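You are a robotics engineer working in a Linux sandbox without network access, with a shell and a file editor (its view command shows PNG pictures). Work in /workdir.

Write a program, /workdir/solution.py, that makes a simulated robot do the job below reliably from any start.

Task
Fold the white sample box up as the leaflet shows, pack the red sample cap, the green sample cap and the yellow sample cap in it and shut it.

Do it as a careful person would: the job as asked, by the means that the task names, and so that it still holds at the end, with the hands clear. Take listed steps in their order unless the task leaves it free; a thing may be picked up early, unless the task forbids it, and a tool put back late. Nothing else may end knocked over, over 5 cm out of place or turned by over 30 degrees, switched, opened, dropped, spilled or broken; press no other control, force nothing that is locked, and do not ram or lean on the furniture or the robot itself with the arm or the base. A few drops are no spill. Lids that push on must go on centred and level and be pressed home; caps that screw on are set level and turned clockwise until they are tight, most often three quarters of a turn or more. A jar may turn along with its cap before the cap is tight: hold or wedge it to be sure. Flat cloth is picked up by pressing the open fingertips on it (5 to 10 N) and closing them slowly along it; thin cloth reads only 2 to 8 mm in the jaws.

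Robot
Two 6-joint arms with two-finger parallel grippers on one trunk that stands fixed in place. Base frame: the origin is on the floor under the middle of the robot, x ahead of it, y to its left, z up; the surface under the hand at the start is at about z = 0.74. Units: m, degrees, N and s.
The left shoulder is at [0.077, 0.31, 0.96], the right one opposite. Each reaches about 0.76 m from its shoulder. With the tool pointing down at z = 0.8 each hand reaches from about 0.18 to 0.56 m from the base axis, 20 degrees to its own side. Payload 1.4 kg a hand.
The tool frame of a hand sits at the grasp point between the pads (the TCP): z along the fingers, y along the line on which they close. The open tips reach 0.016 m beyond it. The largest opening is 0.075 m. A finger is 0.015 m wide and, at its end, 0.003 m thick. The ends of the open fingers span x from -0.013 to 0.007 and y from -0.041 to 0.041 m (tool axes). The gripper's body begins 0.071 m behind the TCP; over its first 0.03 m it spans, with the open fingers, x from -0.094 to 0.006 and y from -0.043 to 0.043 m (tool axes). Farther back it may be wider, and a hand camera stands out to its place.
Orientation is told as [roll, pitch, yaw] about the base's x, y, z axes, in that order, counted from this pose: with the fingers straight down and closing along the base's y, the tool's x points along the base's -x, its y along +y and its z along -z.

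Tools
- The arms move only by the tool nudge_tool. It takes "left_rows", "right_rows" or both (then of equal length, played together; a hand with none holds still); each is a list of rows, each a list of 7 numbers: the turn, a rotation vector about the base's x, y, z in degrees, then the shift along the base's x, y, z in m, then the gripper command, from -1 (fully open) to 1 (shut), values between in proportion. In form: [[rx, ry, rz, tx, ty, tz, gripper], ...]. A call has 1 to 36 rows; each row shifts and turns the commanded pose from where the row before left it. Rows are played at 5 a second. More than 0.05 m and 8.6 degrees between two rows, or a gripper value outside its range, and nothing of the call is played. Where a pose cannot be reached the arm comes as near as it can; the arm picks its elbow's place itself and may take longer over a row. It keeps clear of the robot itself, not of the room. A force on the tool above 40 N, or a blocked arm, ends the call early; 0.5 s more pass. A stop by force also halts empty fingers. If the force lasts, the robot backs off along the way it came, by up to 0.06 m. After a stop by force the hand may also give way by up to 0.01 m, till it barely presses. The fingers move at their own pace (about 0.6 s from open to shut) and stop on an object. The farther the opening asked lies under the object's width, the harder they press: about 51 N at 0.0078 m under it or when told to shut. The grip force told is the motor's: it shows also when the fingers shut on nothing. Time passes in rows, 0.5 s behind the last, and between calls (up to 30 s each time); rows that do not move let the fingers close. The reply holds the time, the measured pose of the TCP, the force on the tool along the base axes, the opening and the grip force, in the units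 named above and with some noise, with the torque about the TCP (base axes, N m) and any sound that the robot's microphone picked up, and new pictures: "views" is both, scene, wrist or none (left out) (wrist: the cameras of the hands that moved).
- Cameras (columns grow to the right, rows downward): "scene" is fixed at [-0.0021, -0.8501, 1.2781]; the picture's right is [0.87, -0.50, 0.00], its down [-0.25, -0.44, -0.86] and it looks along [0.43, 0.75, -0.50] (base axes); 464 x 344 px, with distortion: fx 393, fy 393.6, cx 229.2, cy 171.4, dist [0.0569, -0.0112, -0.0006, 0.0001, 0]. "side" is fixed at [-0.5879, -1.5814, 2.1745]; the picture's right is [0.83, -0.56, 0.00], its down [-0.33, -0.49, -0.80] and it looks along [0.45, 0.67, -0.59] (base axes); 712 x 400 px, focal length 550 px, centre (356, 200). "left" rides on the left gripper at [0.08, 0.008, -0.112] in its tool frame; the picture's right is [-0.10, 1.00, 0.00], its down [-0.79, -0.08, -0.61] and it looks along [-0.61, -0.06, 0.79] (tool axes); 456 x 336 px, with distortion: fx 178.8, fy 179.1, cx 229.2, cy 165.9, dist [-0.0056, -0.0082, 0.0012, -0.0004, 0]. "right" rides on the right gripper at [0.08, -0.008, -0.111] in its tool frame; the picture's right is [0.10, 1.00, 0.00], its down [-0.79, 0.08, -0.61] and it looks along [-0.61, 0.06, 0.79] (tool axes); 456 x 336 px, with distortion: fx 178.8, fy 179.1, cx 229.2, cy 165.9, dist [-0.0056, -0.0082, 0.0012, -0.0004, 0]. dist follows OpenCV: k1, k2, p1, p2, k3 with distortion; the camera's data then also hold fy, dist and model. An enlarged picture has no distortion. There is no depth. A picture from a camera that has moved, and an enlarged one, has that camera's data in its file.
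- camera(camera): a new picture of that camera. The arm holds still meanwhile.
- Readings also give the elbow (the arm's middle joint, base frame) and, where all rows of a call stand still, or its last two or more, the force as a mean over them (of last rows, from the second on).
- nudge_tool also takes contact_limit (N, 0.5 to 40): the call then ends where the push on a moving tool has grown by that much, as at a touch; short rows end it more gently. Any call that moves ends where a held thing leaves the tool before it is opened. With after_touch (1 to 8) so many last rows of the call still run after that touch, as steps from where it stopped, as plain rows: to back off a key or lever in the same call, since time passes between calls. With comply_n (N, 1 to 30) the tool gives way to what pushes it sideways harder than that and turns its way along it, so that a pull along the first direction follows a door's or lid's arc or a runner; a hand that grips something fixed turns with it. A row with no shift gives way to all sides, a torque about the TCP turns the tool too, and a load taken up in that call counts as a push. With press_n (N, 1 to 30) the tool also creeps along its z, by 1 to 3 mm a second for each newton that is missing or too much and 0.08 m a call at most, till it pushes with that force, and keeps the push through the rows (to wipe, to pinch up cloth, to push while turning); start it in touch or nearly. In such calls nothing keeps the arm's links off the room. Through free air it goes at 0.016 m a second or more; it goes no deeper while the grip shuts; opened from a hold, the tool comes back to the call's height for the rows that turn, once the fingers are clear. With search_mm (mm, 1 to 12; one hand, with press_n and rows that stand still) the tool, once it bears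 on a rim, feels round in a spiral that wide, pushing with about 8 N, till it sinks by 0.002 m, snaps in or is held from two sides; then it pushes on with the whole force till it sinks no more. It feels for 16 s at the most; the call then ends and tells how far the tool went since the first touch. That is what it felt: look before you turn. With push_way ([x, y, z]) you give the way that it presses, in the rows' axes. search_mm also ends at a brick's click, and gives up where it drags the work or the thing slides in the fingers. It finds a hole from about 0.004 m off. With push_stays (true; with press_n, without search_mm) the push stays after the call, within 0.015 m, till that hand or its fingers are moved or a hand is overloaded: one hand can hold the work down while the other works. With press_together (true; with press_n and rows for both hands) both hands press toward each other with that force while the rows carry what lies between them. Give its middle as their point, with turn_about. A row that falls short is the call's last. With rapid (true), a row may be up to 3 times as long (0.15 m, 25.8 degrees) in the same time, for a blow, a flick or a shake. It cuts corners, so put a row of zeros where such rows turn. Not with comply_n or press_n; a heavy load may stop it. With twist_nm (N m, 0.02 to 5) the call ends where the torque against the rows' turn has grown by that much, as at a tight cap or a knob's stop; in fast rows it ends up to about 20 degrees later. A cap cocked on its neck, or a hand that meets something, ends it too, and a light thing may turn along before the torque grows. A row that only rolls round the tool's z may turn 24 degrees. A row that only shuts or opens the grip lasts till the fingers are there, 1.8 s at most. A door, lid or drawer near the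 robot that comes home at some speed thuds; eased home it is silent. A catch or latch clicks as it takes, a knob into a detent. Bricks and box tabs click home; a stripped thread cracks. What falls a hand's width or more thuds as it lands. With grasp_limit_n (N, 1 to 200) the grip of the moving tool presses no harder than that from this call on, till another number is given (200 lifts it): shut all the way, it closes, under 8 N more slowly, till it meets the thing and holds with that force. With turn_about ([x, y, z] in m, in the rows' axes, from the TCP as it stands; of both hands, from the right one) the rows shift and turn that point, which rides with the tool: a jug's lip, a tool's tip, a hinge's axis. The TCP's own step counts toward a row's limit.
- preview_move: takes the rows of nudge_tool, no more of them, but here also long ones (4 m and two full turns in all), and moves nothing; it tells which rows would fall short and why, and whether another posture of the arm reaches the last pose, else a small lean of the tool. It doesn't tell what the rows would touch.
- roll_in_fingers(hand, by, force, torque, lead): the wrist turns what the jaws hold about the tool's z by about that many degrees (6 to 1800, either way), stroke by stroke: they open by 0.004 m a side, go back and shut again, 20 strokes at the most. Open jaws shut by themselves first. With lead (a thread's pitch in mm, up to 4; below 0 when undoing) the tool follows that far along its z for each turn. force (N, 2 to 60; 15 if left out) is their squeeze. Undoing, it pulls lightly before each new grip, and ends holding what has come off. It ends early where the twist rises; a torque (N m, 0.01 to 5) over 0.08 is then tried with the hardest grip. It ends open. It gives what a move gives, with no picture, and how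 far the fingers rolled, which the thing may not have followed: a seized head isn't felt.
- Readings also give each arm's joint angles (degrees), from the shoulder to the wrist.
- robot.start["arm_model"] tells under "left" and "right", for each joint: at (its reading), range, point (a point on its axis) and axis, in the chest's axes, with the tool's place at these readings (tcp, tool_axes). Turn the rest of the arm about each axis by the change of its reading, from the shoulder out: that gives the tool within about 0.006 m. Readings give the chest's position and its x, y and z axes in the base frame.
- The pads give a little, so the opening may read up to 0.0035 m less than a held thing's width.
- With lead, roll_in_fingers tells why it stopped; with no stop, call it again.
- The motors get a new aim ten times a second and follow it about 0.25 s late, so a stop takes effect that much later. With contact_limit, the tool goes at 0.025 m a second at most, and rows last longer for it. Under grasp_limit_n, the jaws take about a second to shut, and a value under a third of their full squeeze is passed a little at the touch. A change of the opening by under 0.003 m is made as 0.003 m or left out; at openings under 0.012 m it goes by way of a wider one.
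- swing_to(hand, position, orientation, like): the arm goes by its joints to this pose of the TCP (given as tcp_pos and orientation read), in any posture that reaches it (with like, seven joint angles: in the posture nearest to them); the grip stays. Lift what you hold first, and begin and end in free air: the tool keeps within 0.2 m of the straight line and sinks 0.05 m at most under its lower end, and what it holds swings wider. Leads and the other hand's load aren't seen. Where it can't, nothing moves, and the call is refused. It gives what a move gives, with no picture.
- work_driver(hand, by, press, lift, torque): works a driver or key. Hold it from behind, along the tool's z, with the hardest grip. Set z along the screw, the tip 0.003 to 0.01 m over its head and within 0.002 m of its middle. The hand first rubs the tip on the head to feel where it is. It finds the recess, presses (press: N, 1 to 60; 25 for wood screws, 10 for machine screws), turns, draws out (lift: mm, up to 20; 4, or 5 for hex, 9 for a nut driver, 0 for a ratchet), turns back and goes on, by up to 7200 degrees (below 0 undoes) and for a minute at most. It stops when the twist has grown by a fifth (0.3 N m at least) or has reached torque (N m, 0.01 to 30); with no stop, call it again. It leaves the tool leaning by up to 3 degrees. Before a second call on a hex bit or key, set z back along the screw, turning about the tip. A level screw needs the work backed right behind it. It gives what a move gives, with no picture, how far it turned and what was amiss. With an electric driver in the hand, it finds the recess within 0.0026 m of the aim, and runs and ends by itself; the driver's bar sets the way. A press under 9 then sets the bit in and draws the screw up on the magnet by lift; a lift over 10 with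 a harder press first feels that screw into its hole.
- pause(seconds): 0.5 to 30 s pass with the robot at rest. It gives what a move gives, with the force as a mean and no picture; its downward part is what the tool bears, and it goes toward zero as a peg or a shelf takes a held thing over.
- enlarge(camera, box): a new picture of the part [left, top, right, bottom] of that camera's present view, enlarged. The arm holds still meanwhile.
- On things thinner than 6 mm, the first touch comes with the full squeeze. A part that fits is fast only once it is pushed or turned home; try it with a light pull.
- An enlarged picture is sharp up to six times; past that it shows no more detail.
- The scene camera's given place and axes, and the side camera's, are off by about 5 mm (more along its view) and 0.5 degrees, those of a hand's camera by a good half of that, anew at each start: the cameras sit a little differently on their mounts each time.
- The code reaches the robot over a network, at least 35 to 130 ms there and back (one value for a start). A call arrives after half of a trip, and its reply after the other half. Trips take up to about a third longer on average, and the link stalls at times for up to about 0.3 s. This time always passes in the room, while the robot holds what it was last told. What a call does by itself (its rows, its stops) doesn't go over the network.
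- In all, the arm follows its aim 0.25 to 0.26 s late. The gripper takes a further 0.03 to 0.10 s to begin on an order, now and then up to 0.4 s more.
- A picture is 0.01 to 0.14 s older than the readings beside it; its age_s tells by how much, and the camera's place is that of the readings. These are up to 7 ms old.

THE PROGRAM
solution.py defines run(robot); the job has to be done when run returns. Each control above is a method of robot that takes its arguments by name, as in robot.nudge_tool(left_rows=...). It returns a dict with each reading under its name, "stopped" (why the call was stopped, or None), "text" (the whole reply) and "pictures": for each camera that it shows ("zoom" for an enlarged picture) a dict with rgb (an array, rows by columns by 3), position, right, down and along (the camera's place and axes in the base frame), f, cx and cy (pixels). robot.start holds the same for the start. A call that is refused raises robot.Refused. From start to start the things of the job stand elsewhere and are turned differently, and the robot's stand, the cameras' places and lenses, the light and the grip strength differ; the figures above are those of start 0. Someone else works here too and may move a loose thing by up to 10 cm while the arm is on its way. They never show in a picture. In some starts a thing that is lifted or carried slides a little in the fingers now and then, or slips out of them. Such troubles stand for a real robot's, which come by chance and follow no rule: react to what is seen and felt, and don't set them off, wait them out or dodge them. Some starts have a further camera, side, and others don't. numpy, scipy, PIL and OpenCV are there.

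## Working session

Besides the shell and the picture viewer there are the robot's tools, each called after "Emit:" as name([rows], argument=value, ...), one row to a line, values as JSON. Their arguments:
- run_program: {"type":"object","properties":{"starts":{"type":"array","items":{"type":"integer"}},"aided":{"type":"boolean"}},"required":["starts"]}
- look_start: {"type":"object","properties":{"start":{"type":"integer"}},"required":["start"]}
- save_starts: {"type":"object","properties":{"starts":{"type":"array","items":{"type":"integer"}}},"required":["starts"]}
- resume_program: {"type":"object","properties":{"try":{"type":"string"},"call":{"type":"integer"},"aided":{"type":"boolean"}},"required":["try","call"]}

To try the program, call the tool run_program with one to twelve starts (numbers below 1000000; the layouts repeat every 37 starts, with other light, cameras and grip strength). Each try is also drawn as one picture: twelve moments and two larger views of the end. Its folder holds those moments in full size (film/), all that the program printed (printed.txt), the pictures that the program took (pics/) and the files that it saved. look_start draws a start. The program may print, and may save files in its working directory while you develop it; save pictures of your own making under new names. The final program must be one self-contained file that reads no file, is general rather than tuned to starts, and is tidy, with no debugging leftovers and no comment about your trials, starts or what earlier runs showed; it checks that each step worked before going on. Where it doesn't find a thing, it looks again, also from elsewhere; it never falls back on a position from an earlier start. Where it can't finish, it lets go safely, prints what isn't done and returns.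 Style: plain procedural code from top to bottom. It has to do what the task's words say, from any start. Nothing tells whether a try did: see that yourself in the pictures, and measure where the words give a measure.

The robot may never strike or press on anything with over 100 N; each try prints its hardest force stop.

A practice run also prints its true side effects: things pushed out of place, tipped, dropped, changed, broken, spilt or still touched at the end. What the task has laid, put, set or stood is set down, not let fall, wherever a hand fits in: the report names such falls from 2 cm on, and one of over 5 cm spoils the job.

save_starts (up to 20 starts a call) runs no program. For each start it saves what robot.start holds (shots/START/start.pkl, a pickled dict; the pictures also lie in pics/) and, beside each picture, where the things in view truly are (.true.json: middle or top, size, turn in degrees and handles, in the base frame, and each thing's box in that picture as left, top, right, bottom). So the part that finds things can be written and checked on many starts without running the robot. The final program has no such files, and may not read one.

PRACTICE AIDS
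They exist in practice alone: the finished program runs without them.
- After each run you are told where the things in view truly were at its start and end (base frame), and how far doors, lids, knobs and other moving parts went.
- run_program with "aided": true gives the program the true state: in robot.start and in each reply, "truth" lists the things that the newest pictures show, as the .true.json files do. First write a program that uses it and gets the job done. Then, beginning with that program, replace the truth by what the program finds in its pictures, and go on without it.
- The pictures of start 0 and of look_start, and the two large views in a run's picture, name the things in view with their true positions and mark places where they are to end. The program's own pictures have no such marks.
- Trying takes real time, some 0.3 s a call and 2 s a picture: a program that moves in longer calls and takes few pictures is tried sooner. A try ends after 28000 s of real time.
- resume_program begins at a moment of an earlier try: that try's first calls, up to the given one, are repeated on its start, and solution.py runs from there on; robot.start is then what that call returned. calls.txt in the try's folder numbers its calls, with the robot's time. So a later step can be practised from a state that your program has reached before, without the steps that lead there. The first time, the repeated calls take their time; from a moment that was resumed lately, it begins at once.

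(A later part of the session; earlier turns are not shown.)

```bash
cd /workdir && cmp solution.py /tmp/solution_159.py && echo same; tail -n 62 runs/159_start310/calls.txt | awk '{printf "%s:%s ", $1, $4} END {print ""}'; ls runs/159_start310/pics/*.png | tail -22 | sed 's/.*\///' | tr '\n' ' '; grep -l "found no way" runs/*/printed.txt; grep -h "SWING" runs/1[3-5]*/log.txt | awk '{print $3,$4}' | sed 's/^.*shut_lid/shut_lid/' | sort | uniq -c | sort -rn | head -20
```

```text
same
694:camera 695:nudge_tool 696:nudge_tool 697:nudge_tool 698:nudge_tool 699:nudge_tool 700:nudge_tool 701:nudge_tool 702:swing_to 703:pause 704:camera 705:nudge_tool 706:pause 707:camera 708:nudge_tool 709:pause 710:camera 711:nudge_tool 712:pause 713:camera 714:nudge_tool 715:nudge_tool 716:nudge_tool 717:nudge_tool 718:nudge_tool 719:nudge_tool 720:nudge_tool 721:swing_to 722:pause 723:camera 724:nudge_tool 725:pause 726:camera 727:nudge_tool 728:pause 729:camera 730:nudge_tool 731:pause 732:camera 733:nudge_tool 734:nudge_tool 735:nudge_tool 736:nudge_tool 737:nudge_tool 738:nudge_tool 739:nudge_tool 740:swing_to 741:pause 742:camera 743:nudge_tool 744:pause 745:camera 746:nudge_tool 747:pause 748:camera 749:nudge_tool 750:pause 751:camera 752:nudge_tool 753:nudge_tool 754:nudge_tool 755:nudge_tool 
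690_right.png 695_left.png 701_right.png 715_right.png 720_left.png 731_left.png 741_left.png 744_right.png 747_right.png 750_left.png 761_left.png 764_right.png 767_right.png 770_left.png 782_left.png 785_right.png 788_right.png 791_left.png 802_left.png 805_right.png 808_right.png 811_left.png runs/134_start65/printed.txt
runs/149_start222/printed.txt
runs/159_start287/printed.txt
runs/159_start310/printed.txt
     12 fold/recover/overlook/travel/take_stock r
     11 recover/overlook/travel/take_stock l
      6 recover/overlook/travel/take_stock r
      3 pack/put_aside/move_cap/take_cap/see_cap/travel/take_stock l
      3 go_to/drag/hold/travel/take_stock l
      3 begin/recover/overlook/travel/take_stock r
      3 begin/recover/overlook/travel/take_stock l
      2 shut_lid/tuck/travel/take_stock l
      2 shut_lid/steady_tray/travel/take_stock l
      1 put_aside/move_cap/take_cap/see_cap/travel/take_stock l
      1 put_aside/move_cap/bring_cap/travel/take_stock l
      1 lock_front/roll_front/travel/take_stock l
      1 is_shut/see_lid/travel/take_stock l
      1 fold_flap/hold/travel/take_stock l
      1 crease_inner/crease/pinch/travel/take_stock r
```

View /workdir/runs/159_start310/film.png

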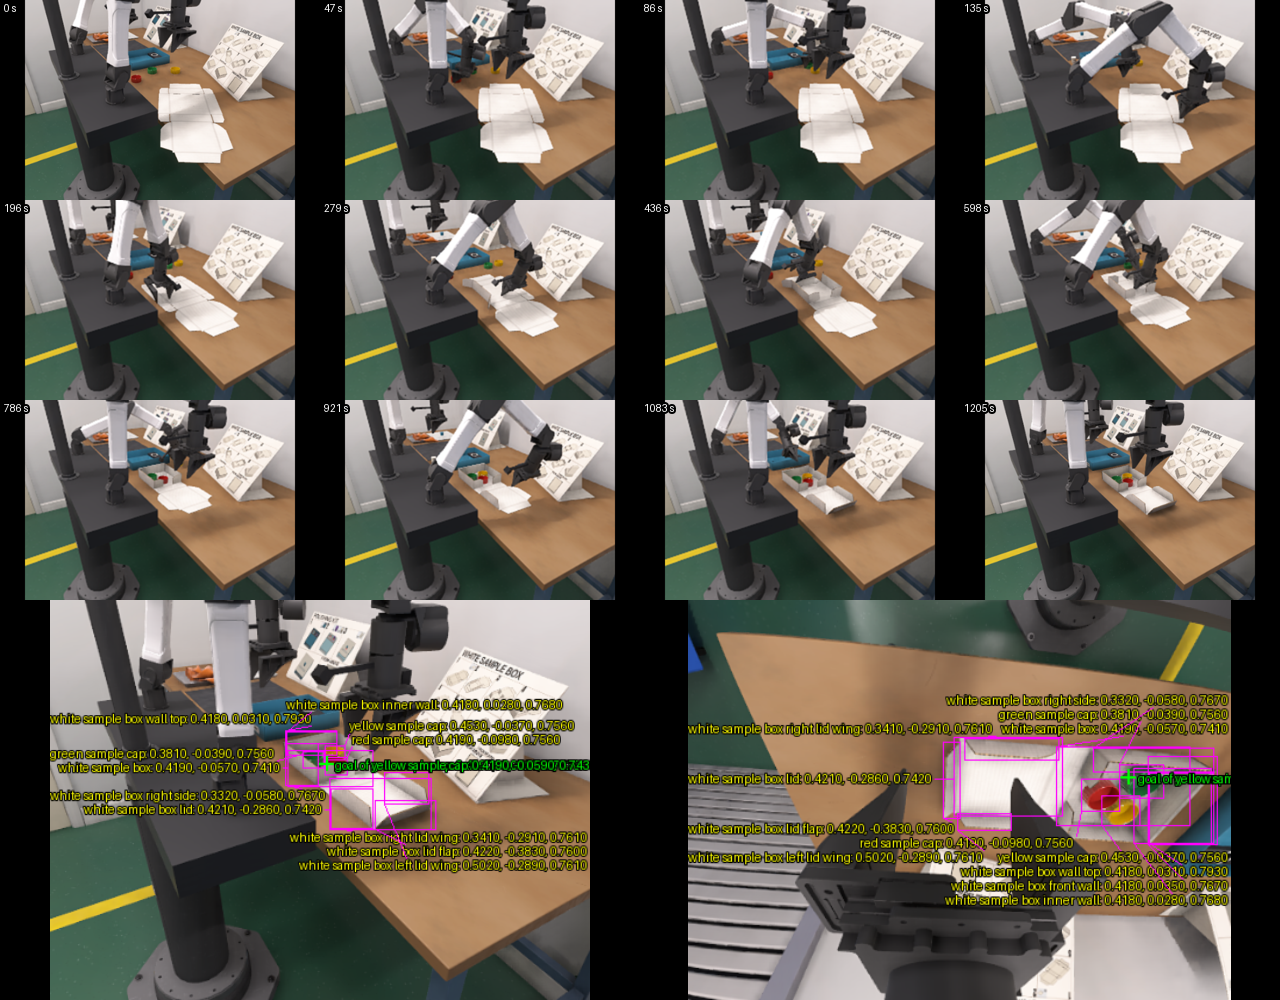

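```bash
cd /workdir; cmp solution.py /tmp/solution_159.py && echo same; ls runs | tail -20; cat src/b_move.py
```

```text
same
156_start240
156_start241
156_start242
156_start243
156_start244
156_start245
157_start236
158_start236
159_start246
159_start247
159_start249
159_start250
159_start255
159_start260
159_start262
159_start263
159_start267
159_start273
159_start287
159_start310
# ---------------------------------------------------------------- motion

# An aim puts the tool's point `at` on P with the orientation R (box frame), the jaws at w, pushing with F.
Aim = namedtuple('Aim', 'P R w F at', defaults=(0, vec(), TIP))


def pointing(camera, *leans):
    """Fingers down with the camera toward that azimuth of the box; then the body leans toward (x, y), pair by pair."""
    R = rot((camera + 180) * Z) @ POINTING_DOWN
    for x, y in leans:
        R = rot((-y, x, 0)) @ R
    return R


def fingertip(R, toward, w):
    """The tip of the finger that lies toward the given direction."""
    return TIP + np.sign(R[:, 1] @ toward) * w / 2 * Y


def shifted(a, d):
    return a._replace(P=a.P + d, F=vec())


def wanted_pose(a):
    return box_frame() @ frame(a.R, a.P - a.R @ a.at)


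def in_reach(h, a, elbow=33):
    T = wanted_pose(a)
    q, miss = inverse(h, T @ inv(true_pose(h, T, inverse(h, T)[0])) @ T)
    return miss < 1 and q[2] > elbow and np.abs(q[:, None] - S.arm[h].range).min() > 4


def trunk_gap(a):
    """How far the hand and its camera keep off the plate that carries the arms."""
    P = apply(wanted_pose(a), np.vstack(hand_parts(75) + [CAMERA_BODY]))
    return np.hypot(np.maximum(P[:, 0] - 150, 0), np.maximum(P[:, 2] - 860, 0)).min()


def eased(h, a, also=(), most=30):
    """The aim's orientation, leant toward the shoulder as far as the reach asks."""
    d = unit((apply(inv(box_frame()), S.arm[h].points[0]) - a.P) * [1, 1, 0])
    for lean in np.arange(0, most + 1, 3):
        R = rot(lean * np.cross(Z, d)) @ a.R
        if all(in_reach(h, a._replace(P=P, R=R)) for P in (a.P, *also)):
            break
    return R


def springs(h, q, a):
    """The joints' deflection that makes an aim's force, and the share of it at which the arm isn't taken for blocked."""
    now, points, axes = forward(h, q)
    J = np.cross(axes, apply(now, a.at) - points)
    give = J @ box_frame()[:3, :3] @ a.F / STIFFNESS
    return np.degrees(give), 68 / max(norm(give @ J) - 2.7 * norm(a.F), 68)


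def unstretched(h, T, at):
    """The elbow must keep off its stop, so the hand leans about its point `at` toward the shoulder, or else falls short."""
    P = apply(T, at)
    inward = unit((S.arm[h].points[0] - P) * [1, 1, 0])
    spare = np.clip(MOST_LEAN + 1 - np.degrees(np.arccos(np.clip(-T[2, 2], -1, 1))), 0, 20)
    for more in range(36):
        nearer = frame(p=max(more - spare, 0) * inward) @ turn_about(P, min(more, spare) * np.cross(Z, inward)) @ T
        q, miss = inverse(h, nearer)
        if q[2] > (25 if miss < 1 else 45):
            break
    return nearer


def command(h, a):
    """The pose to command for an aim, and the jaws' opening."""
    T = wanted_pose(a)
    q, _ = inverse(h, T)
    give, share = springs(h, q, a)
    T = forward(h, q + share * give)[0] @ inv(forward(h, q)[0]) @ T @ inv(true_pose(h, T, q)) @ T
    return unstretched(h, frame(p=S.bias[h][:3]) @ turn_about(apply(T, a.at), S.bias[h][3:]) @ T, a.at), a.w


def call(name, **arguments):
    try:
        reply = getattr(S.robot, name)(**arguments)
    except S.robot.Refused as refusal:
        raise Mishap(str(refusal))
    if 'left_tcp_pos' in reply:
        S.reading = reply
    S.clicked |= any('click' in str(v) for k, v in reply.items() if 'sound' in k or 'heard' in k)
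    return reply


def part_way(A, B, t):
    return frame(rot(t * rotvec(B @ inv(A))) @ A[:3, :3], A[:3, 3] + t * (B - A)[:3, 3])


def steps_to(h, goals, step, turn):
    out, last = [], S.sent[h][0]
    for T, w in goals:
        n = max(1, int(np.ceil(max(norm((T - last)[:3, 3]) / step, norm(rotvec(T @ inv(last))) / turn) - 1e-6)))
        out += [(part_way(last, T, i / n), w) for i in range(1, n + 1)]
        last = T
    return out


def row_between(A, B, w):
    return [float(v) for v in (*rotvec(B @ inv(A)), *(B - A)[:3, 3] / 1000, np.clip(1 - w / 37.5, -1, 1))]


def play(goals, step=20, turn=8, wait=0, **options):
    """Send commanded poses as rows, the hands in step. A row that falls short ends its call; the rest is sent anew."""
    paths = {h: steps_to(h, G, step, turn) for h, G in goals.items()}
    n = max(map(len, paths.values())) + wait
    paths = {h: path + path[-1:] * (n - len(path)) for h, path in paths.items()}
    for _ in range(n // 36 + 4):
        poses = {h: [S.sent[h]] + steps_to(h, path[:36], 49, 8.5)[:36] for h, path in paths.items()}
        count = max(map(len, poses.values())) - 1
        poses = {h: P + P[-1:] * (count + 1 - len(P)) for h, P in poses.items()}
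        rows = {h + '_rows': [row_between(A, B, w) for (A, _), (B, w) in zip(P, P[1:])] for h, P in poses.items()}
        reply = call('nudge_tool', **rows, **options)
        short = {h: re.search(r'row (\d+):.*?short by ([\d.]+) m and ([\d.]+)', str(v)) for h in paths
                 for k, v in reply.items() if k.startswith(h + ' hand out of reach')}
        count = min([count] + [int(m[1]) for m in short.values() if m])
        for h, P in poses.items():
            (A, _), (B, w) = P[count - 1:count + 1]
            if short.get(h):
                missed = (1000 * float(short[h][2]) + 3 * float(short[h][3])) / (
                    norm((B - A)[:3, 3]) + 3 * norm(rotvec(B @ inv(A))) + 0.1)
                B = part_way(B, A, min(missed, 1))
            S.sent[h] = B, w
            S.lost[h] |= bool(short.get(h))
        if reply.get('stopped'):
            for h in HANDS:
                if h in paths or h in reply['stopped']:
                    S.sent[h], S.lost[h] = (read_pose(h), S.sent[h][1]), True
            raise Mishap(reply['stopped'])
        paths = {h: path[count:] for h, path in paths.items()}
        if not any(paths.values()):
            return
    raise Mishap('an arm cannot get to where it is wanted')


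def take_stock(h):
    """In free air a hand stands where it was sent. Where the sum of its rows is in doubt, it is sent there by its joints."""
    T, (sent, w) = read_pose(h), S.sent[h]
    if S.lost[h] or norm((T - sent)[:3, 3]) > 9 or norm(rotvec(T @ inv(sent))) > 3:
        angles = Rotation.from_matrix(sent[:3, :3] @ POINTING_DOWN).as_euler('xyz', degrees=True)
        S.sent[h] = T, w
        if norm((T - sent)[:3, 3]) > 45:
            raise Mishap('the %s hand is held up' % h)
        reply = call('swing_to', hand=h, position=(sent[:3, 3] / 1000).tolist(), orientation=angles.tolist(),
                     like=list(S.reading[h + '_joint angles']))
        if reply.get('stopped'):
            raise Mishap(reply['stopped'])
        S.sent[h], S.lost[h] = (sent, w), False


def move(h, *aims, steady=True, **options):
    """Move one hand through its aims. A hand that holds the box down answers the push, and the box follows it."""
    goals, o = {h: [command(h, a) for a in aims]}, other(h)
    if S.holding[o] and steady:
        goals[o] = [holding_command(o, -0.8 * aims[-1].F)]
    play(goals, **options)
    if S.holding[o]:
        now = apply(box_frame(), where(o))
        S.estimate[:2] += (now - S.held_at)[:2]
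        S.held_at = now


def learn(h, a, gain=1., most=60):
    """Take the hand's lag behind an aim into its later commands."""
    T, B = hand_in_box(h), box_frame()[:3, :3]
    e = a.P - apply(T, a.at)
    S.bias[h] = S.bias[h] + gain * np.r_[B @ e, B @ rotvec(a.R @ T[:3, :3].T)]
    S.bias[h][:3] *= min(1, most / max(norm(S.bias[h][:3]), 1e-6))
    S.bias[h][3:] = np.clip(S.bias[h][3:], -12, 12)
    return norm(e)


def forget(h):
    S.bias[h] = np.zeros(6)


def settle(h, a, times=2, step=15):
    for i in range(times):
        move(h, a, step=step, wait=1)
        miss = learn(h, a, 0.7 if i else 1)
        if miss > 25:
            raise Mishap('the %s hand is held up' % h)
        if miss < 1.5:
            break


def trace(h, aims, gain=0.7, most=40, limit=28, times=1):
    """Go from aim to aim against a load. While the hand lags far behind one, it pushes harder, up to so many times."""
    for a in aims:
        for _ in range(times):
            move(h, a, step=15, turn=5, wait=1)
            miss = learn(h, a, gain, most)
            if miss > limit:
                raise Mishap('the %s hand is held up' % h)
            if miss < 8:
                break


def lowest(T):
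    return apply(T, np.vstack(hand_parts(40) + [CAMERA_BODY]))[:, 2].min() - S.estimate[3]


def travel(h, a, clear=75):
    """Go through free air by the joints, with the hand kept above everything on the table."""
    release(h)
    forget(h)
    start, (goal, w) = S.sent[h][0], command(h, a)
    q0, q1 = inverse(h, start)[0], inverse(h, goal)[0]
    wrists = forward(h, q0)[1][3], forward(h, q1)[1][3]
    n = int(max(np.abs(q1 - q0).max() / 7, norm((goal - start)[:3, 3]) / 35)) + 1
    path = [start]
    for t in np.arange(1, n) / n:
        T, points, _ = forward(h, q0 + t * (q1 - q0))
        path.append(frame(p=(1 - t) * wrists[0] + t * wrists[1] - points[3]) @ T)
    path = [unstretched(h, frame(p=max(0, clear - lowest(T)) * Z) @ T, TIP) for T in path + [goal]]
    play({h: [(T, w) for T in path + [goal]]}, step=40, turn=8.4, wait=1)
    take_stock(h)


def from_table(P, R):
    """An aim given in the robot's base frame, with heights above the table."""
    B = inv(box_frame())
    return Aim(apply(B, P + S.estimate[3] * Z), B[:3, :3] @ R)


def park(h, clear=75):
    release(h)
    a = from_table(vec(280, 380 if h == 'left' else -380, 200), POINTING_DOWN)
    if norm(where(h) - a.P) > 30:
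        travel(h, a._replace(w=75), clear)


def holding_command(h, side=vec()):
    q, _ = inverse(h, wanted_pose(S.holding[h]))
    for share in np.arange(1, 0.3, -0.05):
        a = S.holding[h]._replace(F=side * [1, 1, 0] + share * S.holding[h].F)
        if springs(h, q, a)[1] == 1:
            break
    return command(h, a)


def hold(h, P, R, force=18):
    """Press the card down on the table with the shut fingertips."""
    if S.holding[h] and norm(S.holding[h].P - P) < 1:
        return
    a = Aim(P, eased(h, Aim(P, R), [P + 70 * Z]), F=-force * Z)
    travel(h, shifted(a, 70 * Z))
    look(h)
    move(h, shifted(a, 8 * Z), step=25)
    move(h, a._replace(F=-2 * Z), step=4, wait=1)
    S.holding[h] = a
    play({h: [holding_command(h)]}, step=25, wait=1)
    S.held_at = apply(box_frame(), where(h))


def release(h):
    a, S.holding[h] = S.holding[h], None
    if a:
        move(h, shifted(a, 0), shifted(a, 85 * Z), step=25)


def back_off():
    """Stop pushing, let go, and lift both hands straight up. A lid that was being moved may spring upright."""
    S.holding = dict.fromkeys(HANDS)
    clear = 245 if 'lid' in S.unknown else 90
    for h in HANDS:
        T, w = read_pose(h), opening(h)
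        if w > 1 and S.reading[h + '_grasp_force'] > 3:
            w = min(75, w + 18)
        forget(h)
        try:
            play({h: [(T, w)]}, step=30, wait=3, grasp_limit_n=200)
            play({h: [(unstretched(h, frame(p=max(0, clear - lowest(T)) * Z) @ T, TIP), w)]}, step=15, wait=1)
        except Mishap as trouble:
            print('While backing off:', trouble)
```

```bash
cd /workdir; cat src/f_lid.py; cat src/z_run.py
```

```text
# ---------------------------------------------------------------- packing, and the lid

PLACES = (vec(0, 42), vec(-36, -20), vec(36, -20))


def in_box(colour):
    return apply(inv(box_frame()), vec(*S.caps[colour]))[:2]


def clears_lid(colour):
    """Whether a cap is in the box, and off the places where the wings and the flap come down."""
    x, y = in_box(colour)
    return abs(x) < 46 and -42 < y < 60


def is_packed(colour):
    """A cap that has slipped into the box is taken up again and set down in its place."""
    return clears_lid(colour) and colour not in S.not_set_down


def pack(colour, effort):
    """Fill the free places from the far end, so that no cap is carried over another.

    A cap that the nearly upright hand can't get at is first moved to a better place, with any lean.
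    """
    def merit(P):
        gaps = norm(P[:2] - [in_box(c) for c in COLOURS if c != colour], axis=1)
        return min(62, *gaps), P[1], max(gaps)

    go_to(S.packing_spot, 35, 15)
    place = max(PLACES, key=merit)
    hemmed_in = len(failed_grips(S.caps[colour])) > 1
    if hemmed_in or not move_cap(colour, lambda: (apply(box_frame(), place)[:2], 3), LEANS, into_box=True):
        put_aside(colour)


def fold_wing(s, effort):
    name, C, L = ('wing', s), vec(82 * s, 276), 43.5
    go_to(S.lid_spot, 25, 8, lambda: can_be_lifted(name, C, L))
    crease(name, C, L, pointing(90, (0, 10)), 25)
    h, R = side_hand(s, 174, 288)
    push_over(h, name, vec(82, 208) if s > 0 else C, L, R, 75, 160, 4.5 + 0.5 * effort, (7 + 2 * effort,), 1 + 3 * effort)
    inspect(h)


def fold_flap(effort):
    C, L = vec(0, 316), 43
    go_to(S.lid_spot, 30, 10)
    crease('flap', C, L, pointing(0), 25)
    travel('right', Aim(vec(0, 340, 110), pointing(0, (0, 8)), 35))
    hold('left', vec(5, 188, 3), pointing(0, (12, -34)), 16)
    push_over('right', 'flap', C, L, pointing(0, (0, 8)), 35, 125 + 10 * effort, 4.8)
    inspect('right')


def across(angle):
    return vec(0, *cos_sin(angle))


def on_lid(angle, along, off=0.):
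    """A point along the lid, and off its inner face, when back wall and lid together have turned by that angle."""
    return vec(0, 91.6, 1.5) + 51 * across(min(90, 0.84 * angle)) + along * across(angle) + off * across(angle + 90)


def lid_angle():
    return S.angle['back'] + S.angle['lid']


def steady_tray():
    """Rest the left hand's fingers on the front wall, out of the lid's way."""
    a = Aim(vec(0, -85, 55), pointing(90, (0, -43)), at=vec(-18, 0, 3))
    travel('left', shifted(a, 50 * Z))
    look('left')
    settle('left', shifted(a, 10 * Z))
    move('left', a._replace(F=-2 * Z), step=4, wait=1)
    move('left', a._replace(F=vec(0, 1.5, -11)), step=15, wait=1)


def lift_lid(effort):
    """Raise the lid by its flap, so that it stays off the table."""
    def aim(angle, w=0, force=0.):
        R = pointing(0, (min(25, 0.6 * angle), 0), (0, 90 - 0.8 * angle - S.angle['flap']))
        return Aim(on_lid(angle, 173.4) + 24 * across(angle + S.angle['flap']), R, w, force * across(angle + 90))

    start = lid_angle()
    travel('right', shifted(aim(start, 36), 55 * Z))
    look('right')
    settle('right', shifted(aim(start, 36), 35 * across(start + S.angle['flap'])), times=1)
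    move('right', aim(start, 36), wait=1)
    move('right', aim(start), wait=5, grasp_limit_n=12)
    if not 0.3 < opening('right') < 9:
        raise Mishap('the flap is not in the jaws')
    expect('back', 10, anywhere=(0, 60))
    expect('lid', 3, anywhere=(-20, 40))
    move('right', *[aim(a, 0, 0.7) for a in np.linspace(start, 55, 9)[1:]], wait=15)
    move('right', *map(aim, (44, 33, 22)), wait=1)
    move('right', aim(22, 40), wait=2, grasp_limit_n=200)
    move('right', shifted(aim(22, 40), 45 * across(22 + S.angle['flap'])))
    inspect('right')


def swing_lid():
    """Push the lid over from behind; the hand opens as it goes, so that one finger stays behind the back wall.

    A lid that is creased already would set its wings on the ears, so then the back wall is pushed upright first.
    """
    def aim(angle):
        R, w = pointing(0, (0, np.interp(angle, [50, 110], [45, 25]))), np.interp(angle, [55, 110], [0, 54])
        along = np.interp(angle, [50, 120], [150, 48])
        P = on_lid(angle, along, -4) if angle > 45 else on_lid(angle, 173.4) - 45 * across(45) - 5 * across(135)
        way = across(angle + 90 if angle < 120 else np.interp(angle, [120, 140], [235, 265]))
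        return Aim(P, R, w, np.interp(angle, [0, 90, 180], [40, 120, 190]) / along * way, fingertip(R, -Y, w))

    def low(y, z, lean, w, forward=0., down=0.):
        R = pointing(0, (0, lean))
        return Aim(vec(0, y, z), R, w, vec(0, -forward, -down), fingertip(R, -Y, w))

    edge = Aim(vec(0, 316), pointing(0, (0, 45)))
    travel('right', shifted(edge, vec(0, 45, 72)))
    if S.angle['lid'] > 30:
        settle('right', low(185, 48, 48, 0))
        path = [low(*step) for step in ((131, 50, 48, 0), (111, 56, 46, 0, 1.5), (90, 61, 42, 0, 2.5, 0.5),
                                        (73, 72, 34, 30, 3, 1), (60, 77, 28, 54, 2.5, 2))] + [aim(154)]
    else:
        settle('right', shifted(edge, vec(0, 20, 6.5)))
        move('right', shifted(edge, vec(0, -20, 5.5)), step=10, wait=1)
        path = [aim(angle) for angle in (25, 45, 65, 85, 103, 120, 133, 145, 154)]
    expect('back', 50, anywhere=(0, 100))
    expect('lid', 50, anywhere=(-10, 100))
    trace('right', path, gain=0.6, most=30, limit=20)
    forget('right')
    move('right', aim(154)._replace(P=where('right', aim(154).at), F=-4 * Z), wait=1)


def leave_tray():
    """Take the left hand off the front wall; the box may then slide with the right hand, which keeps the lid down."""
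    forget('left')
    before = where('right')
    way = ((-66, 63), (-66, 70), (-140, 80))
    move('left', *[Aim(vec(0, y, z), pointing(90, (0, -43)), at=TIP + 6 * X) for y, z in way], wait=3)
    S.estimate[:2] += box_frame()[:2, :2] @ (where('right') - before)[:2]


def behind_box(force=0.):
    return Aim(vec(0, 95.5, 44), pointing(0, (0, 40)), F=-force * Y)


def tuck(start):
    """Lay a finger flat against the flap to bend it in, and lower the lid with the other; the right hand backs the box.

    Once the flap is behind the front wall the jaws open, which frees the finger from under the lid's edge.
    """
    def aim(angle, along, tilt, w=75, forward=0., down=0.):
        R = pointing(0, (8, 0), (0, min(180 - angle - tilt, 8)))
        return Aim(on_lid(angle, along, -2), R, w, forward * across(angle + 180) - down * Z, fingertip(R, Y, w))

    bend = ((157, 128, 20, 75, 0.5, 1, 1.5), (157, 118, 22, 66, 3, 1, 3.5), (157, 106, 23, 63, 6, 1.5, 6),
            (163, 106, 23, 63, 6, 1.5, 6), (170, 106, 22, 63, 6, 2, 6), (170, 110, 20, 63, 1.5, 2, 2.5))
    lower = ((170.5, 114, 14.5, 75, 0, 2, 1.5), (172, 118, 7, 75, 0, 2, 1), (175, 120, -1, 75, 0, 2, 0.5),
             (179, 120, -8, 75, 0, 3, 0))
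    travel('left', shifted(aim(128, 140, 20), vec(0, -170, 40)))
    move('left', shifted(aim(128, 140, 20), 35 * Z))
    settle('left', aim(128, 140, 20))
    move('left', aim(138, 138, 20), aim(148, 135, 20, down=0.5), aim(157, 132, 20, down=1), step=10, wait=1)
    forget('right')
    move('right', shifted(behind_box(), vec(0, 18, 46)), shifted(behind_box(), 15 * Y))
    settle('right', shifted(behind_box(), 9 * Y), times=1)
    for angle, *step, back in bend + lower if start < 169.5 else lower[1:]:
        a = aim(max(angle, min(start, 167)), *step)
        play({'left': [command('left', a)], 'right': [command('right', behind_box(back))]}, step=10, wait=1)
        S.bias['left'][2] -= 0.6 * np.clip(where('left', a.at)[2] - a.P[2] - 1, 0, 4)
    move('right', shifted(behind_box(), vec(0, 35, 8)), shifted(behind_box(), vec(0, 70, 20)))
    call('pause', seconds=4)
    move('left', aim(177, 120, -8), aim(173, 120, -8), step=4, wait=1)
    move('left', aim(160, 130, 12), shifted(aim(160, 130, 12), vec(0, -110, 50)))
    may_have_moved(10, 2)


def see_lid():
    """A box that is shut, or nearly, shows no cap and has the outline of one. Any other lid has sprung open."""
    park('right')
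    for a in (Aim(vec(75, -75, 160), pointing(-45, (17, -17))), Aim(vec(110, -190, 170), pointing(0))):
        travel('left', a)
        view = take_view('left')
        S.unknown.clear()
        for name, angle, doubt in (('back', 88, 2), ('lid', 90, 4), ('flap', 88, 0)):
            expect(name, angle, doubt)
        if not see_caps([view]) and absorb(view, 0.85):
            return
        expect('back', 48, anywhere=(0, 100))
        expect('lid', 40, anywhere=(-10, 100))
        expect('flap', 55, 10)
    a = Aim(vec(15, -90, 165), pointing(0), 75)
    travel('left', a._replace(R=eased('left', a)))
    look('left')


def is_shut():
    if not known('back', 'lid'):
        see_lid()
    return known('back', 'lid') and lid_angle() > 175.5


def shut_lid(effort):
    """A lid that stays nearly shut, as with its flap on top of the front wall, only has to be tucked in again."""
    start = lid_angle() if known('back', 'lid') else 0
    if start > 158:
        travel('right', shifted(behind_box(), vec(0, 30, 60)))
        expect('lid', 90, anywhere=(-10, 100))
    else:
        go_to(S.shutting_spot, 20, 10)
        steady_tray()
        if lid_angle() < 8:
            lift_lid(effort)
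        swing_lid()
        leave_tray()
    tuck(start)


# ---------------------------------------------------------------- the job

def begin(robot):
    S.__dict__.clear()
    S.robot, S.reading, S.clicked = robot, robot.start, False
    S.arm = {h: arm_model(robot.start, h) for h in HANDS}
    S.sent = {h: (read_pose(h), 75) for h in HANDS}
    S.bias = {h: np.zeros(6) for h in HANDS}
    S.holding, S.held_at, S.lost = dict.fromkeys(HANDS), None, dict.fromkeys(HANDS, False)
    S.cast, S.mount, S.mounts_seen = {}, {}, {h: [] for h in HANDS}
    S.estimate = np.r_[400, 0, 180, TABLE_Z, np.zeros(48)].astype(float)
    S.cov = np.diag(np.r_[0, 0, 0, 6, ARM_SPREAD, ARM_SPREAD] ** 2)
    S.angle, S.doubt, S.unknown = dict.fromkeys(HINGES, 0.), dict.fromkeys(HINGES, 0.), {}
    S.edge, S.caps, S.not_set_down, S.failed_grips = 0, {}, set(), []


def recover():
    """Free both hands and see afresh where the box and the caps are."""
    back_off()
    y = S.estimate[1]
    views = [overlook('left', 330), overlook('right', np.clip(y - 60, -330, -80)), overlook('right', -380),
             overlook('left', np.clip(y + 150, 0, 200))]
    if not find_box(views):
        raise Mishap('the box is not seen')
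    see_caps(views)


def achieve(what, done, action, *arguments, tries=5, enough=lambda: False):
    """Do a step, with more effort each time, until its result is seen. After the last try, `enough` will do."""
    upset = False
    for effort in range(tries + 1):
        try:
            if upset:
                recover()
            upset = False
            if done():
                return
            if effort < tries:
                action(*arguments, min(effort, 2))
        except (Mishap, np.linalg.LinAlgError) as trouble:
            print('Trouble before %s: %s' % (what, trouble))
            upset = True
    if upset or not enough():
        raise Failed('could not see to it that ' + what)


def fold(what, name, least, action, *arguments):
    achieve(what, folded(name, least), action, *arguments, enough=folded(name, least - 6))


def do_job():
    survey()
    achieve('the caps are out of the way', lambda: not caps_in_the_way(), lambda _: put_aside(caps_in_the_way()[0]), tries=8)
    achieve('the card lies where it is folded', lambda: is_at(S.tray_spot, 12, 4), lambda _: go_to(S.tray_spot, 12, 4))
    for s in (1, -1):
        fold('a side is up', ('side', s), 87.5, fold_side, s)
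    for s in (-1, 1):
        fold('a back ear is in', ('ear', s, 1), 78, fold_ear, s, 1)
    achieve('the inner wall is off the table', folded('inner', 9), crease_inner)
    for s in (-1, 1):
        fold('a front ear is in', ('ear', s, -1), 84, fold_ear, s, -1)
    for s in (1, -1):
        achieve('a side is upright', lambda: abs(S.angle['side', s] - 89.7) < 1.3, stand_side, s, tries=3,
                enough=folded(('side', s), 80))
    achieve('the front wall is up', folded('front', 30), raise_front)
    achieve('the tabs are locked', front_locked, lock_front)
    expect_locked(0)
    achieve('the tray stands by the caps', lambda: is_at(S.packing_spot, 25, 10), lambda _: go_to(S.packing_spot, 25, 10))
    # The second round sees to a cap that a later one has pushed out of its place.
    for colour in 2 * COLOURS:
        achieve('the %s cap is packed' % colour, lambda: is_packed(colour), pack, colour, tries=8)
    # Here it sees to a fold that the later views show to have sprung back too far.
    for _ in range(2):
        for s in (1, -1):
            fold('a wing is up', ('wing', s), 90, fold_wing, s)
        fold('the flap is up', 'flap', 48, fold_flap)
    achieve('the lid is shut', is_shut, shut_lid, tries=4)


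def run(robot):
    begin(robot)
    try:
        do_job()
        print('The box is folded, packed and shut.')
    except (Failed, Mishap) as trouble:
        print('The job is not finished:', trouble)
    finally:
        back_off()
```

```bash
cd /workdir; cat src/a_base.py; cat runs/159_start310/printed.txt; sed -n 680,760p runs/159_start310/calls.txt | cut -c1-220
```

```text
"""Fold the mailer box as its leaflet shows, pack the three sample caps and shut the lid.

Lengths are in mm, angles in degrees and forces in N. The box frame has its origin under the middle of the box's
floor, y toward the lid and z up. The hand cameras fit a hinged model of the card to each picture; that gives the
box's place, its fold angles and the errors of the arms' readings. The arms are soft, so a wanted force is made by
commanding the pose that the joints' springs need for it.
"""
import re
from collections import namedtuple
from types import SimpleNamespace

import cv2
import numpy as np
from numpy.linalg import inv, norm
from scipy.spatial.transform import Rotation

HANDS = ('left', 'right')
X, Y, Z = np.eye(3)
TIP = 16 * Z
TABLE_Z = 740
POINTING_DOWN = np.diag([-1., 1, -1])
JOINTS = [0, 1, 3, 4, 5, 6]
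STIFFNESS = np.array([80, 80, 80, 10, 10, 10]) * 1000.
MOST_LEAN = 54
CAP_RADIUS, CAP_HEIGHT = 29, 26
COLOURS = ('red', 'green', 'yellow')

S = SimpleNamespace()


class Mishap(Exception):
    """A move went wrong; the step can be tried again."""


class Failed(Exception):
    """The job can't be finished."""


# ---------------------------------------------------------------- geometry

def rot(v):
    return Rotation.from_rotvec(np.radians(np.asarray(v, float))).as_matrix()


def rotvec(R):
    return np.degrees(Rotation.from_matrix(R[:3, :3]).as_rotvec())


def frame(R=np.eye(3), p=(0, 0, 0)):
    T = np.eye(4)
    T[:3, :3], T[:3, 3] = R, p
    return T


def twist(x):
    return frame(rot(x[3:6]), x[:3])


def turn_about(point, v):
    R = rot(v)
    return frame(R, point - R @ point)


def flat_frame(x, y, yaw, z=TABLE_Z):
    return frame(rot(yaw * Z), (x, y, z))


def apply(T, P):
    return np.asarray(P, float) @ T[:3, :3].T + T[:3, 3]


def vec(x=0, y=0, z=0):
    return np.array([x, y, z], float)


def unit(v):
    return v / np.maximum(norm(v, axis=-1, keepdims=True), 1e-9)


def cos_sin(a):
    return np.cos(np.radians(a)), np.sin(np.radians(a))


def wrap(a):
    return (a + 180) % 360 - 180


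def other(h):
    return 'left' if h == 'right' else 'right'


# ---------------------------------------------------------------- the arms and their errors

def read_pose(h):
    R = Rotation.from_euler('xyz', S.reading[h + '_orientation'], degrees=True).as_matrix()
    return frame(R @ POINTING_DOWN, np.array(S.reading[h + '_tcp_pos']) * 1000)


def read_joints(h):
    return np.array(S.reading[h + '_joint angles'])[JOINTS]


def opening(h):
    return S.reading[h + '_gripper_width'] * 1000


def nearest_rotation(A):
    U, _, V = np.linalg.svd(A)
    return U @ V


def arm_model(start, h):
    m = start['arm_model'][h]
    chest = frame(nearest_rotation(np.array(start['chest axes']).T), np.array(start['chest position']) * 1000)
    tool = chest @ frame(nearest_rotation(np.array(m['tool_axes']).T), np.array(m['tcp']) * 1000)
    return SimpleNamespace(at=np.array(m['at'])[JOINTS], range=np.array(m['range'])[JOINTS], tool=tool,
                           points=apply(chest, np.array(m['point'])[JOINTS] * 1000),
                           axes=unit(np.array(m['axis'])[JOINTS] @ chest[:3, :3].T))


def forward(h, q):
    """The tool's pose, and a point and the axis of each joint."""
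    m = S.arm[h]
    T, points, axes = np.eye(4), np.zeros((6, 3)), np.zeros((6, 3))
    for i, R in enumerate(rot(m.axes * (q - m.at)[:, None])):
        points[i], axes[i] = apply(T, m.points[i]), T[:3, :3] @ m.axes[i]
        T = T @ frame(R, m.points[i] - R @ m.points[i])
    return T @ m.tool, points, axes


def inverse(h, T):
    """Joint angles for a pose, and by how much they miss it."""
    m = S.arm[h]
    d = T[:3, 3] - m.points[0]
    q = np.array([np.degrees(np.arctan2(d[1], d[0])) * m.axes[0, 2], 45, 85, 40, 90, 0])
    for _ in range(50):
        now, points, axes = forward(h, q)
        e = np.r_[T[:3, 3] - now[:3, 3], 200 * np.radians(rotvec(T @ inv(now)))]
        if norm(e) < 0.05:
            break
        J = np.c_[np.cross(axes, now[:3, 3] - points), 200 * axes].T
        dq = np.degrees(np.linalg.solve(J.T @ J + 10 * np.eye(6), J.T @ e))
        q = np.clip(q + dq * min(1, 20 / np.abs(dq).max()), *m.range.T)
    return q, norm(e)


# The estimate holds the box's x, y, yaw and z, and for each arm: joint offsets, joint scale errors, the error of
# its base, and what is left over at the hand in its present posture.
ARM_PART = {'left': slice(4, 28), 'right': slice(28, 52)}
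ARM_SPREAD = np.array([1, 1, 1.5, 2, 2, 3] + [0.5] * 6 + [2.5, 2.5, 2.5, 0.4, 1, 0.3] + [1.2] * 3 + [0.4] * 3)


def box_frame(x=None):
    return flat_frame(*(S.estimate if x is None else x)[:4])


def true_pose(h, T, q, x=None):
    e = (S.estimate if x is None else x)[ARM_PART[h]]
    base = frame(p=S.arm[h].points[0])
    return (base @ twist(e[12:18]) @ inv(base) @ forward(h, q + e[:6] + e[6:12] * np.radians(q))[0]
            @ inv(forward(h, q)[0]) @ T @ twist(e[18:]))


def hand_in_box(h):
    return inv(box_frame()) @ true_pose(h, read_pose(h), read_joints(h))


def where(h, at=TIP):
    return apply(hand_in_box(h), at)


def hand_parts(w):
    """Convex parts of a hand in its tool frame: the fingers, then the body."""
    tip = [(7, 0, 16), (-6, 0, 16), (7, 3, 16), (-6, 3, 16)]
    middle = [(7, 0, -12), (7, 8, -12), (-32, 0, -12), (-32, 8, -12)]
    root = [(7, 0, -64), (7, 29, -64), (-96, 0, -55), (-96, 12, -55)]
    fingers = [(np.array(p, float) + w / 2 * Y) * [1, s, 1] for p in (tip + middle, middle + root) for s in (1, -1)]
    return fingers + [np.array([(x, y, z) for x in (8, -96) for y in (-46, 46) for z in (-60, -150)], float)]


CAMERA_BODY = np.array([(x, y, z) for x in (68, 110) for y in (-24, 24) for z in (-102, -140)], float)

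Trouble before the lid is shut: it found no way there; nothing moved
Trouble before the lid is shut: it found no way there; nothing moved
Trouble before the lid is shut: it found no way there; nothing moved
Trouble before the lid is shut: it found no way there; nothing moved
The job is not finished: could not see to it that the lid is shut
680 1085.8 s nudge_tool
681 1087.2 s nudge_tool
682 1088.2 s nudge_tool
683 1093.4 s nudge_tool
684 1094.5 s pause
685 1094.6 s camera
686 1097.4 s nudge_tool
687 1098.5 s pause
688 1098.6 s camera
689 1101.5 s nudge_tool
690 1102.6 s pause
691 1102.7 s camera
692 1105.5 s nudge_tool
693 1106.6 s pause
694 1106.7 s camera
695 1112.3 s nudge_tool
696 1113.3 s nudge_tool
697 1114.8 s nudge_tool
698 1115.8 s nudge_tool
699 1117.2 s nudge_tool
700 1118.2 s nudge_tool
701 1123.5 s nudge_tool
702 1124.3 s swing_to
703 1125.3 s pause
704 1125.5 s camera
705 1128.3 s nudge_tool
706 1129.4 s pause
707 1129.5 s camera
708 1132.3 s nudge_tool
709 1133.4 s pause
710 1133.5 s camera
711 1136.4 s nudge_tool
712 1137.5 s pause
713 1137.6 s camera
714 1143.1 s nudge_tool
715 1144.1 s nudge_tool
716 1145.6 s nudge_tool
717 1146.6 s nudge_tool
718 1148.0 s nudge_tool
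719 1149.0 s nudge_tool
720 1154.3 s nudge_tool
721 1155.1 s swing_to
722 1156.2 s pause
723 1156.3 s camera
724 1159.1 s nudge_tool
725 1160.2 s pause
726 1160.3 s camera
727 1163.2 s nudge_tool
728 1164.3 s pause
729 1164.4 s camera
730 1167.2 s nudge_tool
731 1168.3 s pause
732 1168.4 s camera
733 1173.9 s nudge_tool
734 1174.9 s nudge_tool
735 1176.4 s nudge_tool
736 1177.4 s nudge_tool
737 1178.8 s nudge_tool
738 1179.8 s nudge_tool
739 1185.1 s nudge_tool
740 1185.9 s swing_to
741 1187.0 s pause
742 1187.1 s camera
743 1189.9 s nudge_tool
744 1191.0 s pause
745 1191.1 s camera
746 1194.0 s nudge_tool
747 1195.1 s pause
748 1195.2 s camera
749 1198.0 s nudge_tool
750 1199.1 s pause
751 1199.2 s camera
752 1201.6 s nudge_tool
753 1202.6 s nudge_tool
754 1204.0 s nudge_tool
755 1205.0 s nudge_tool
```

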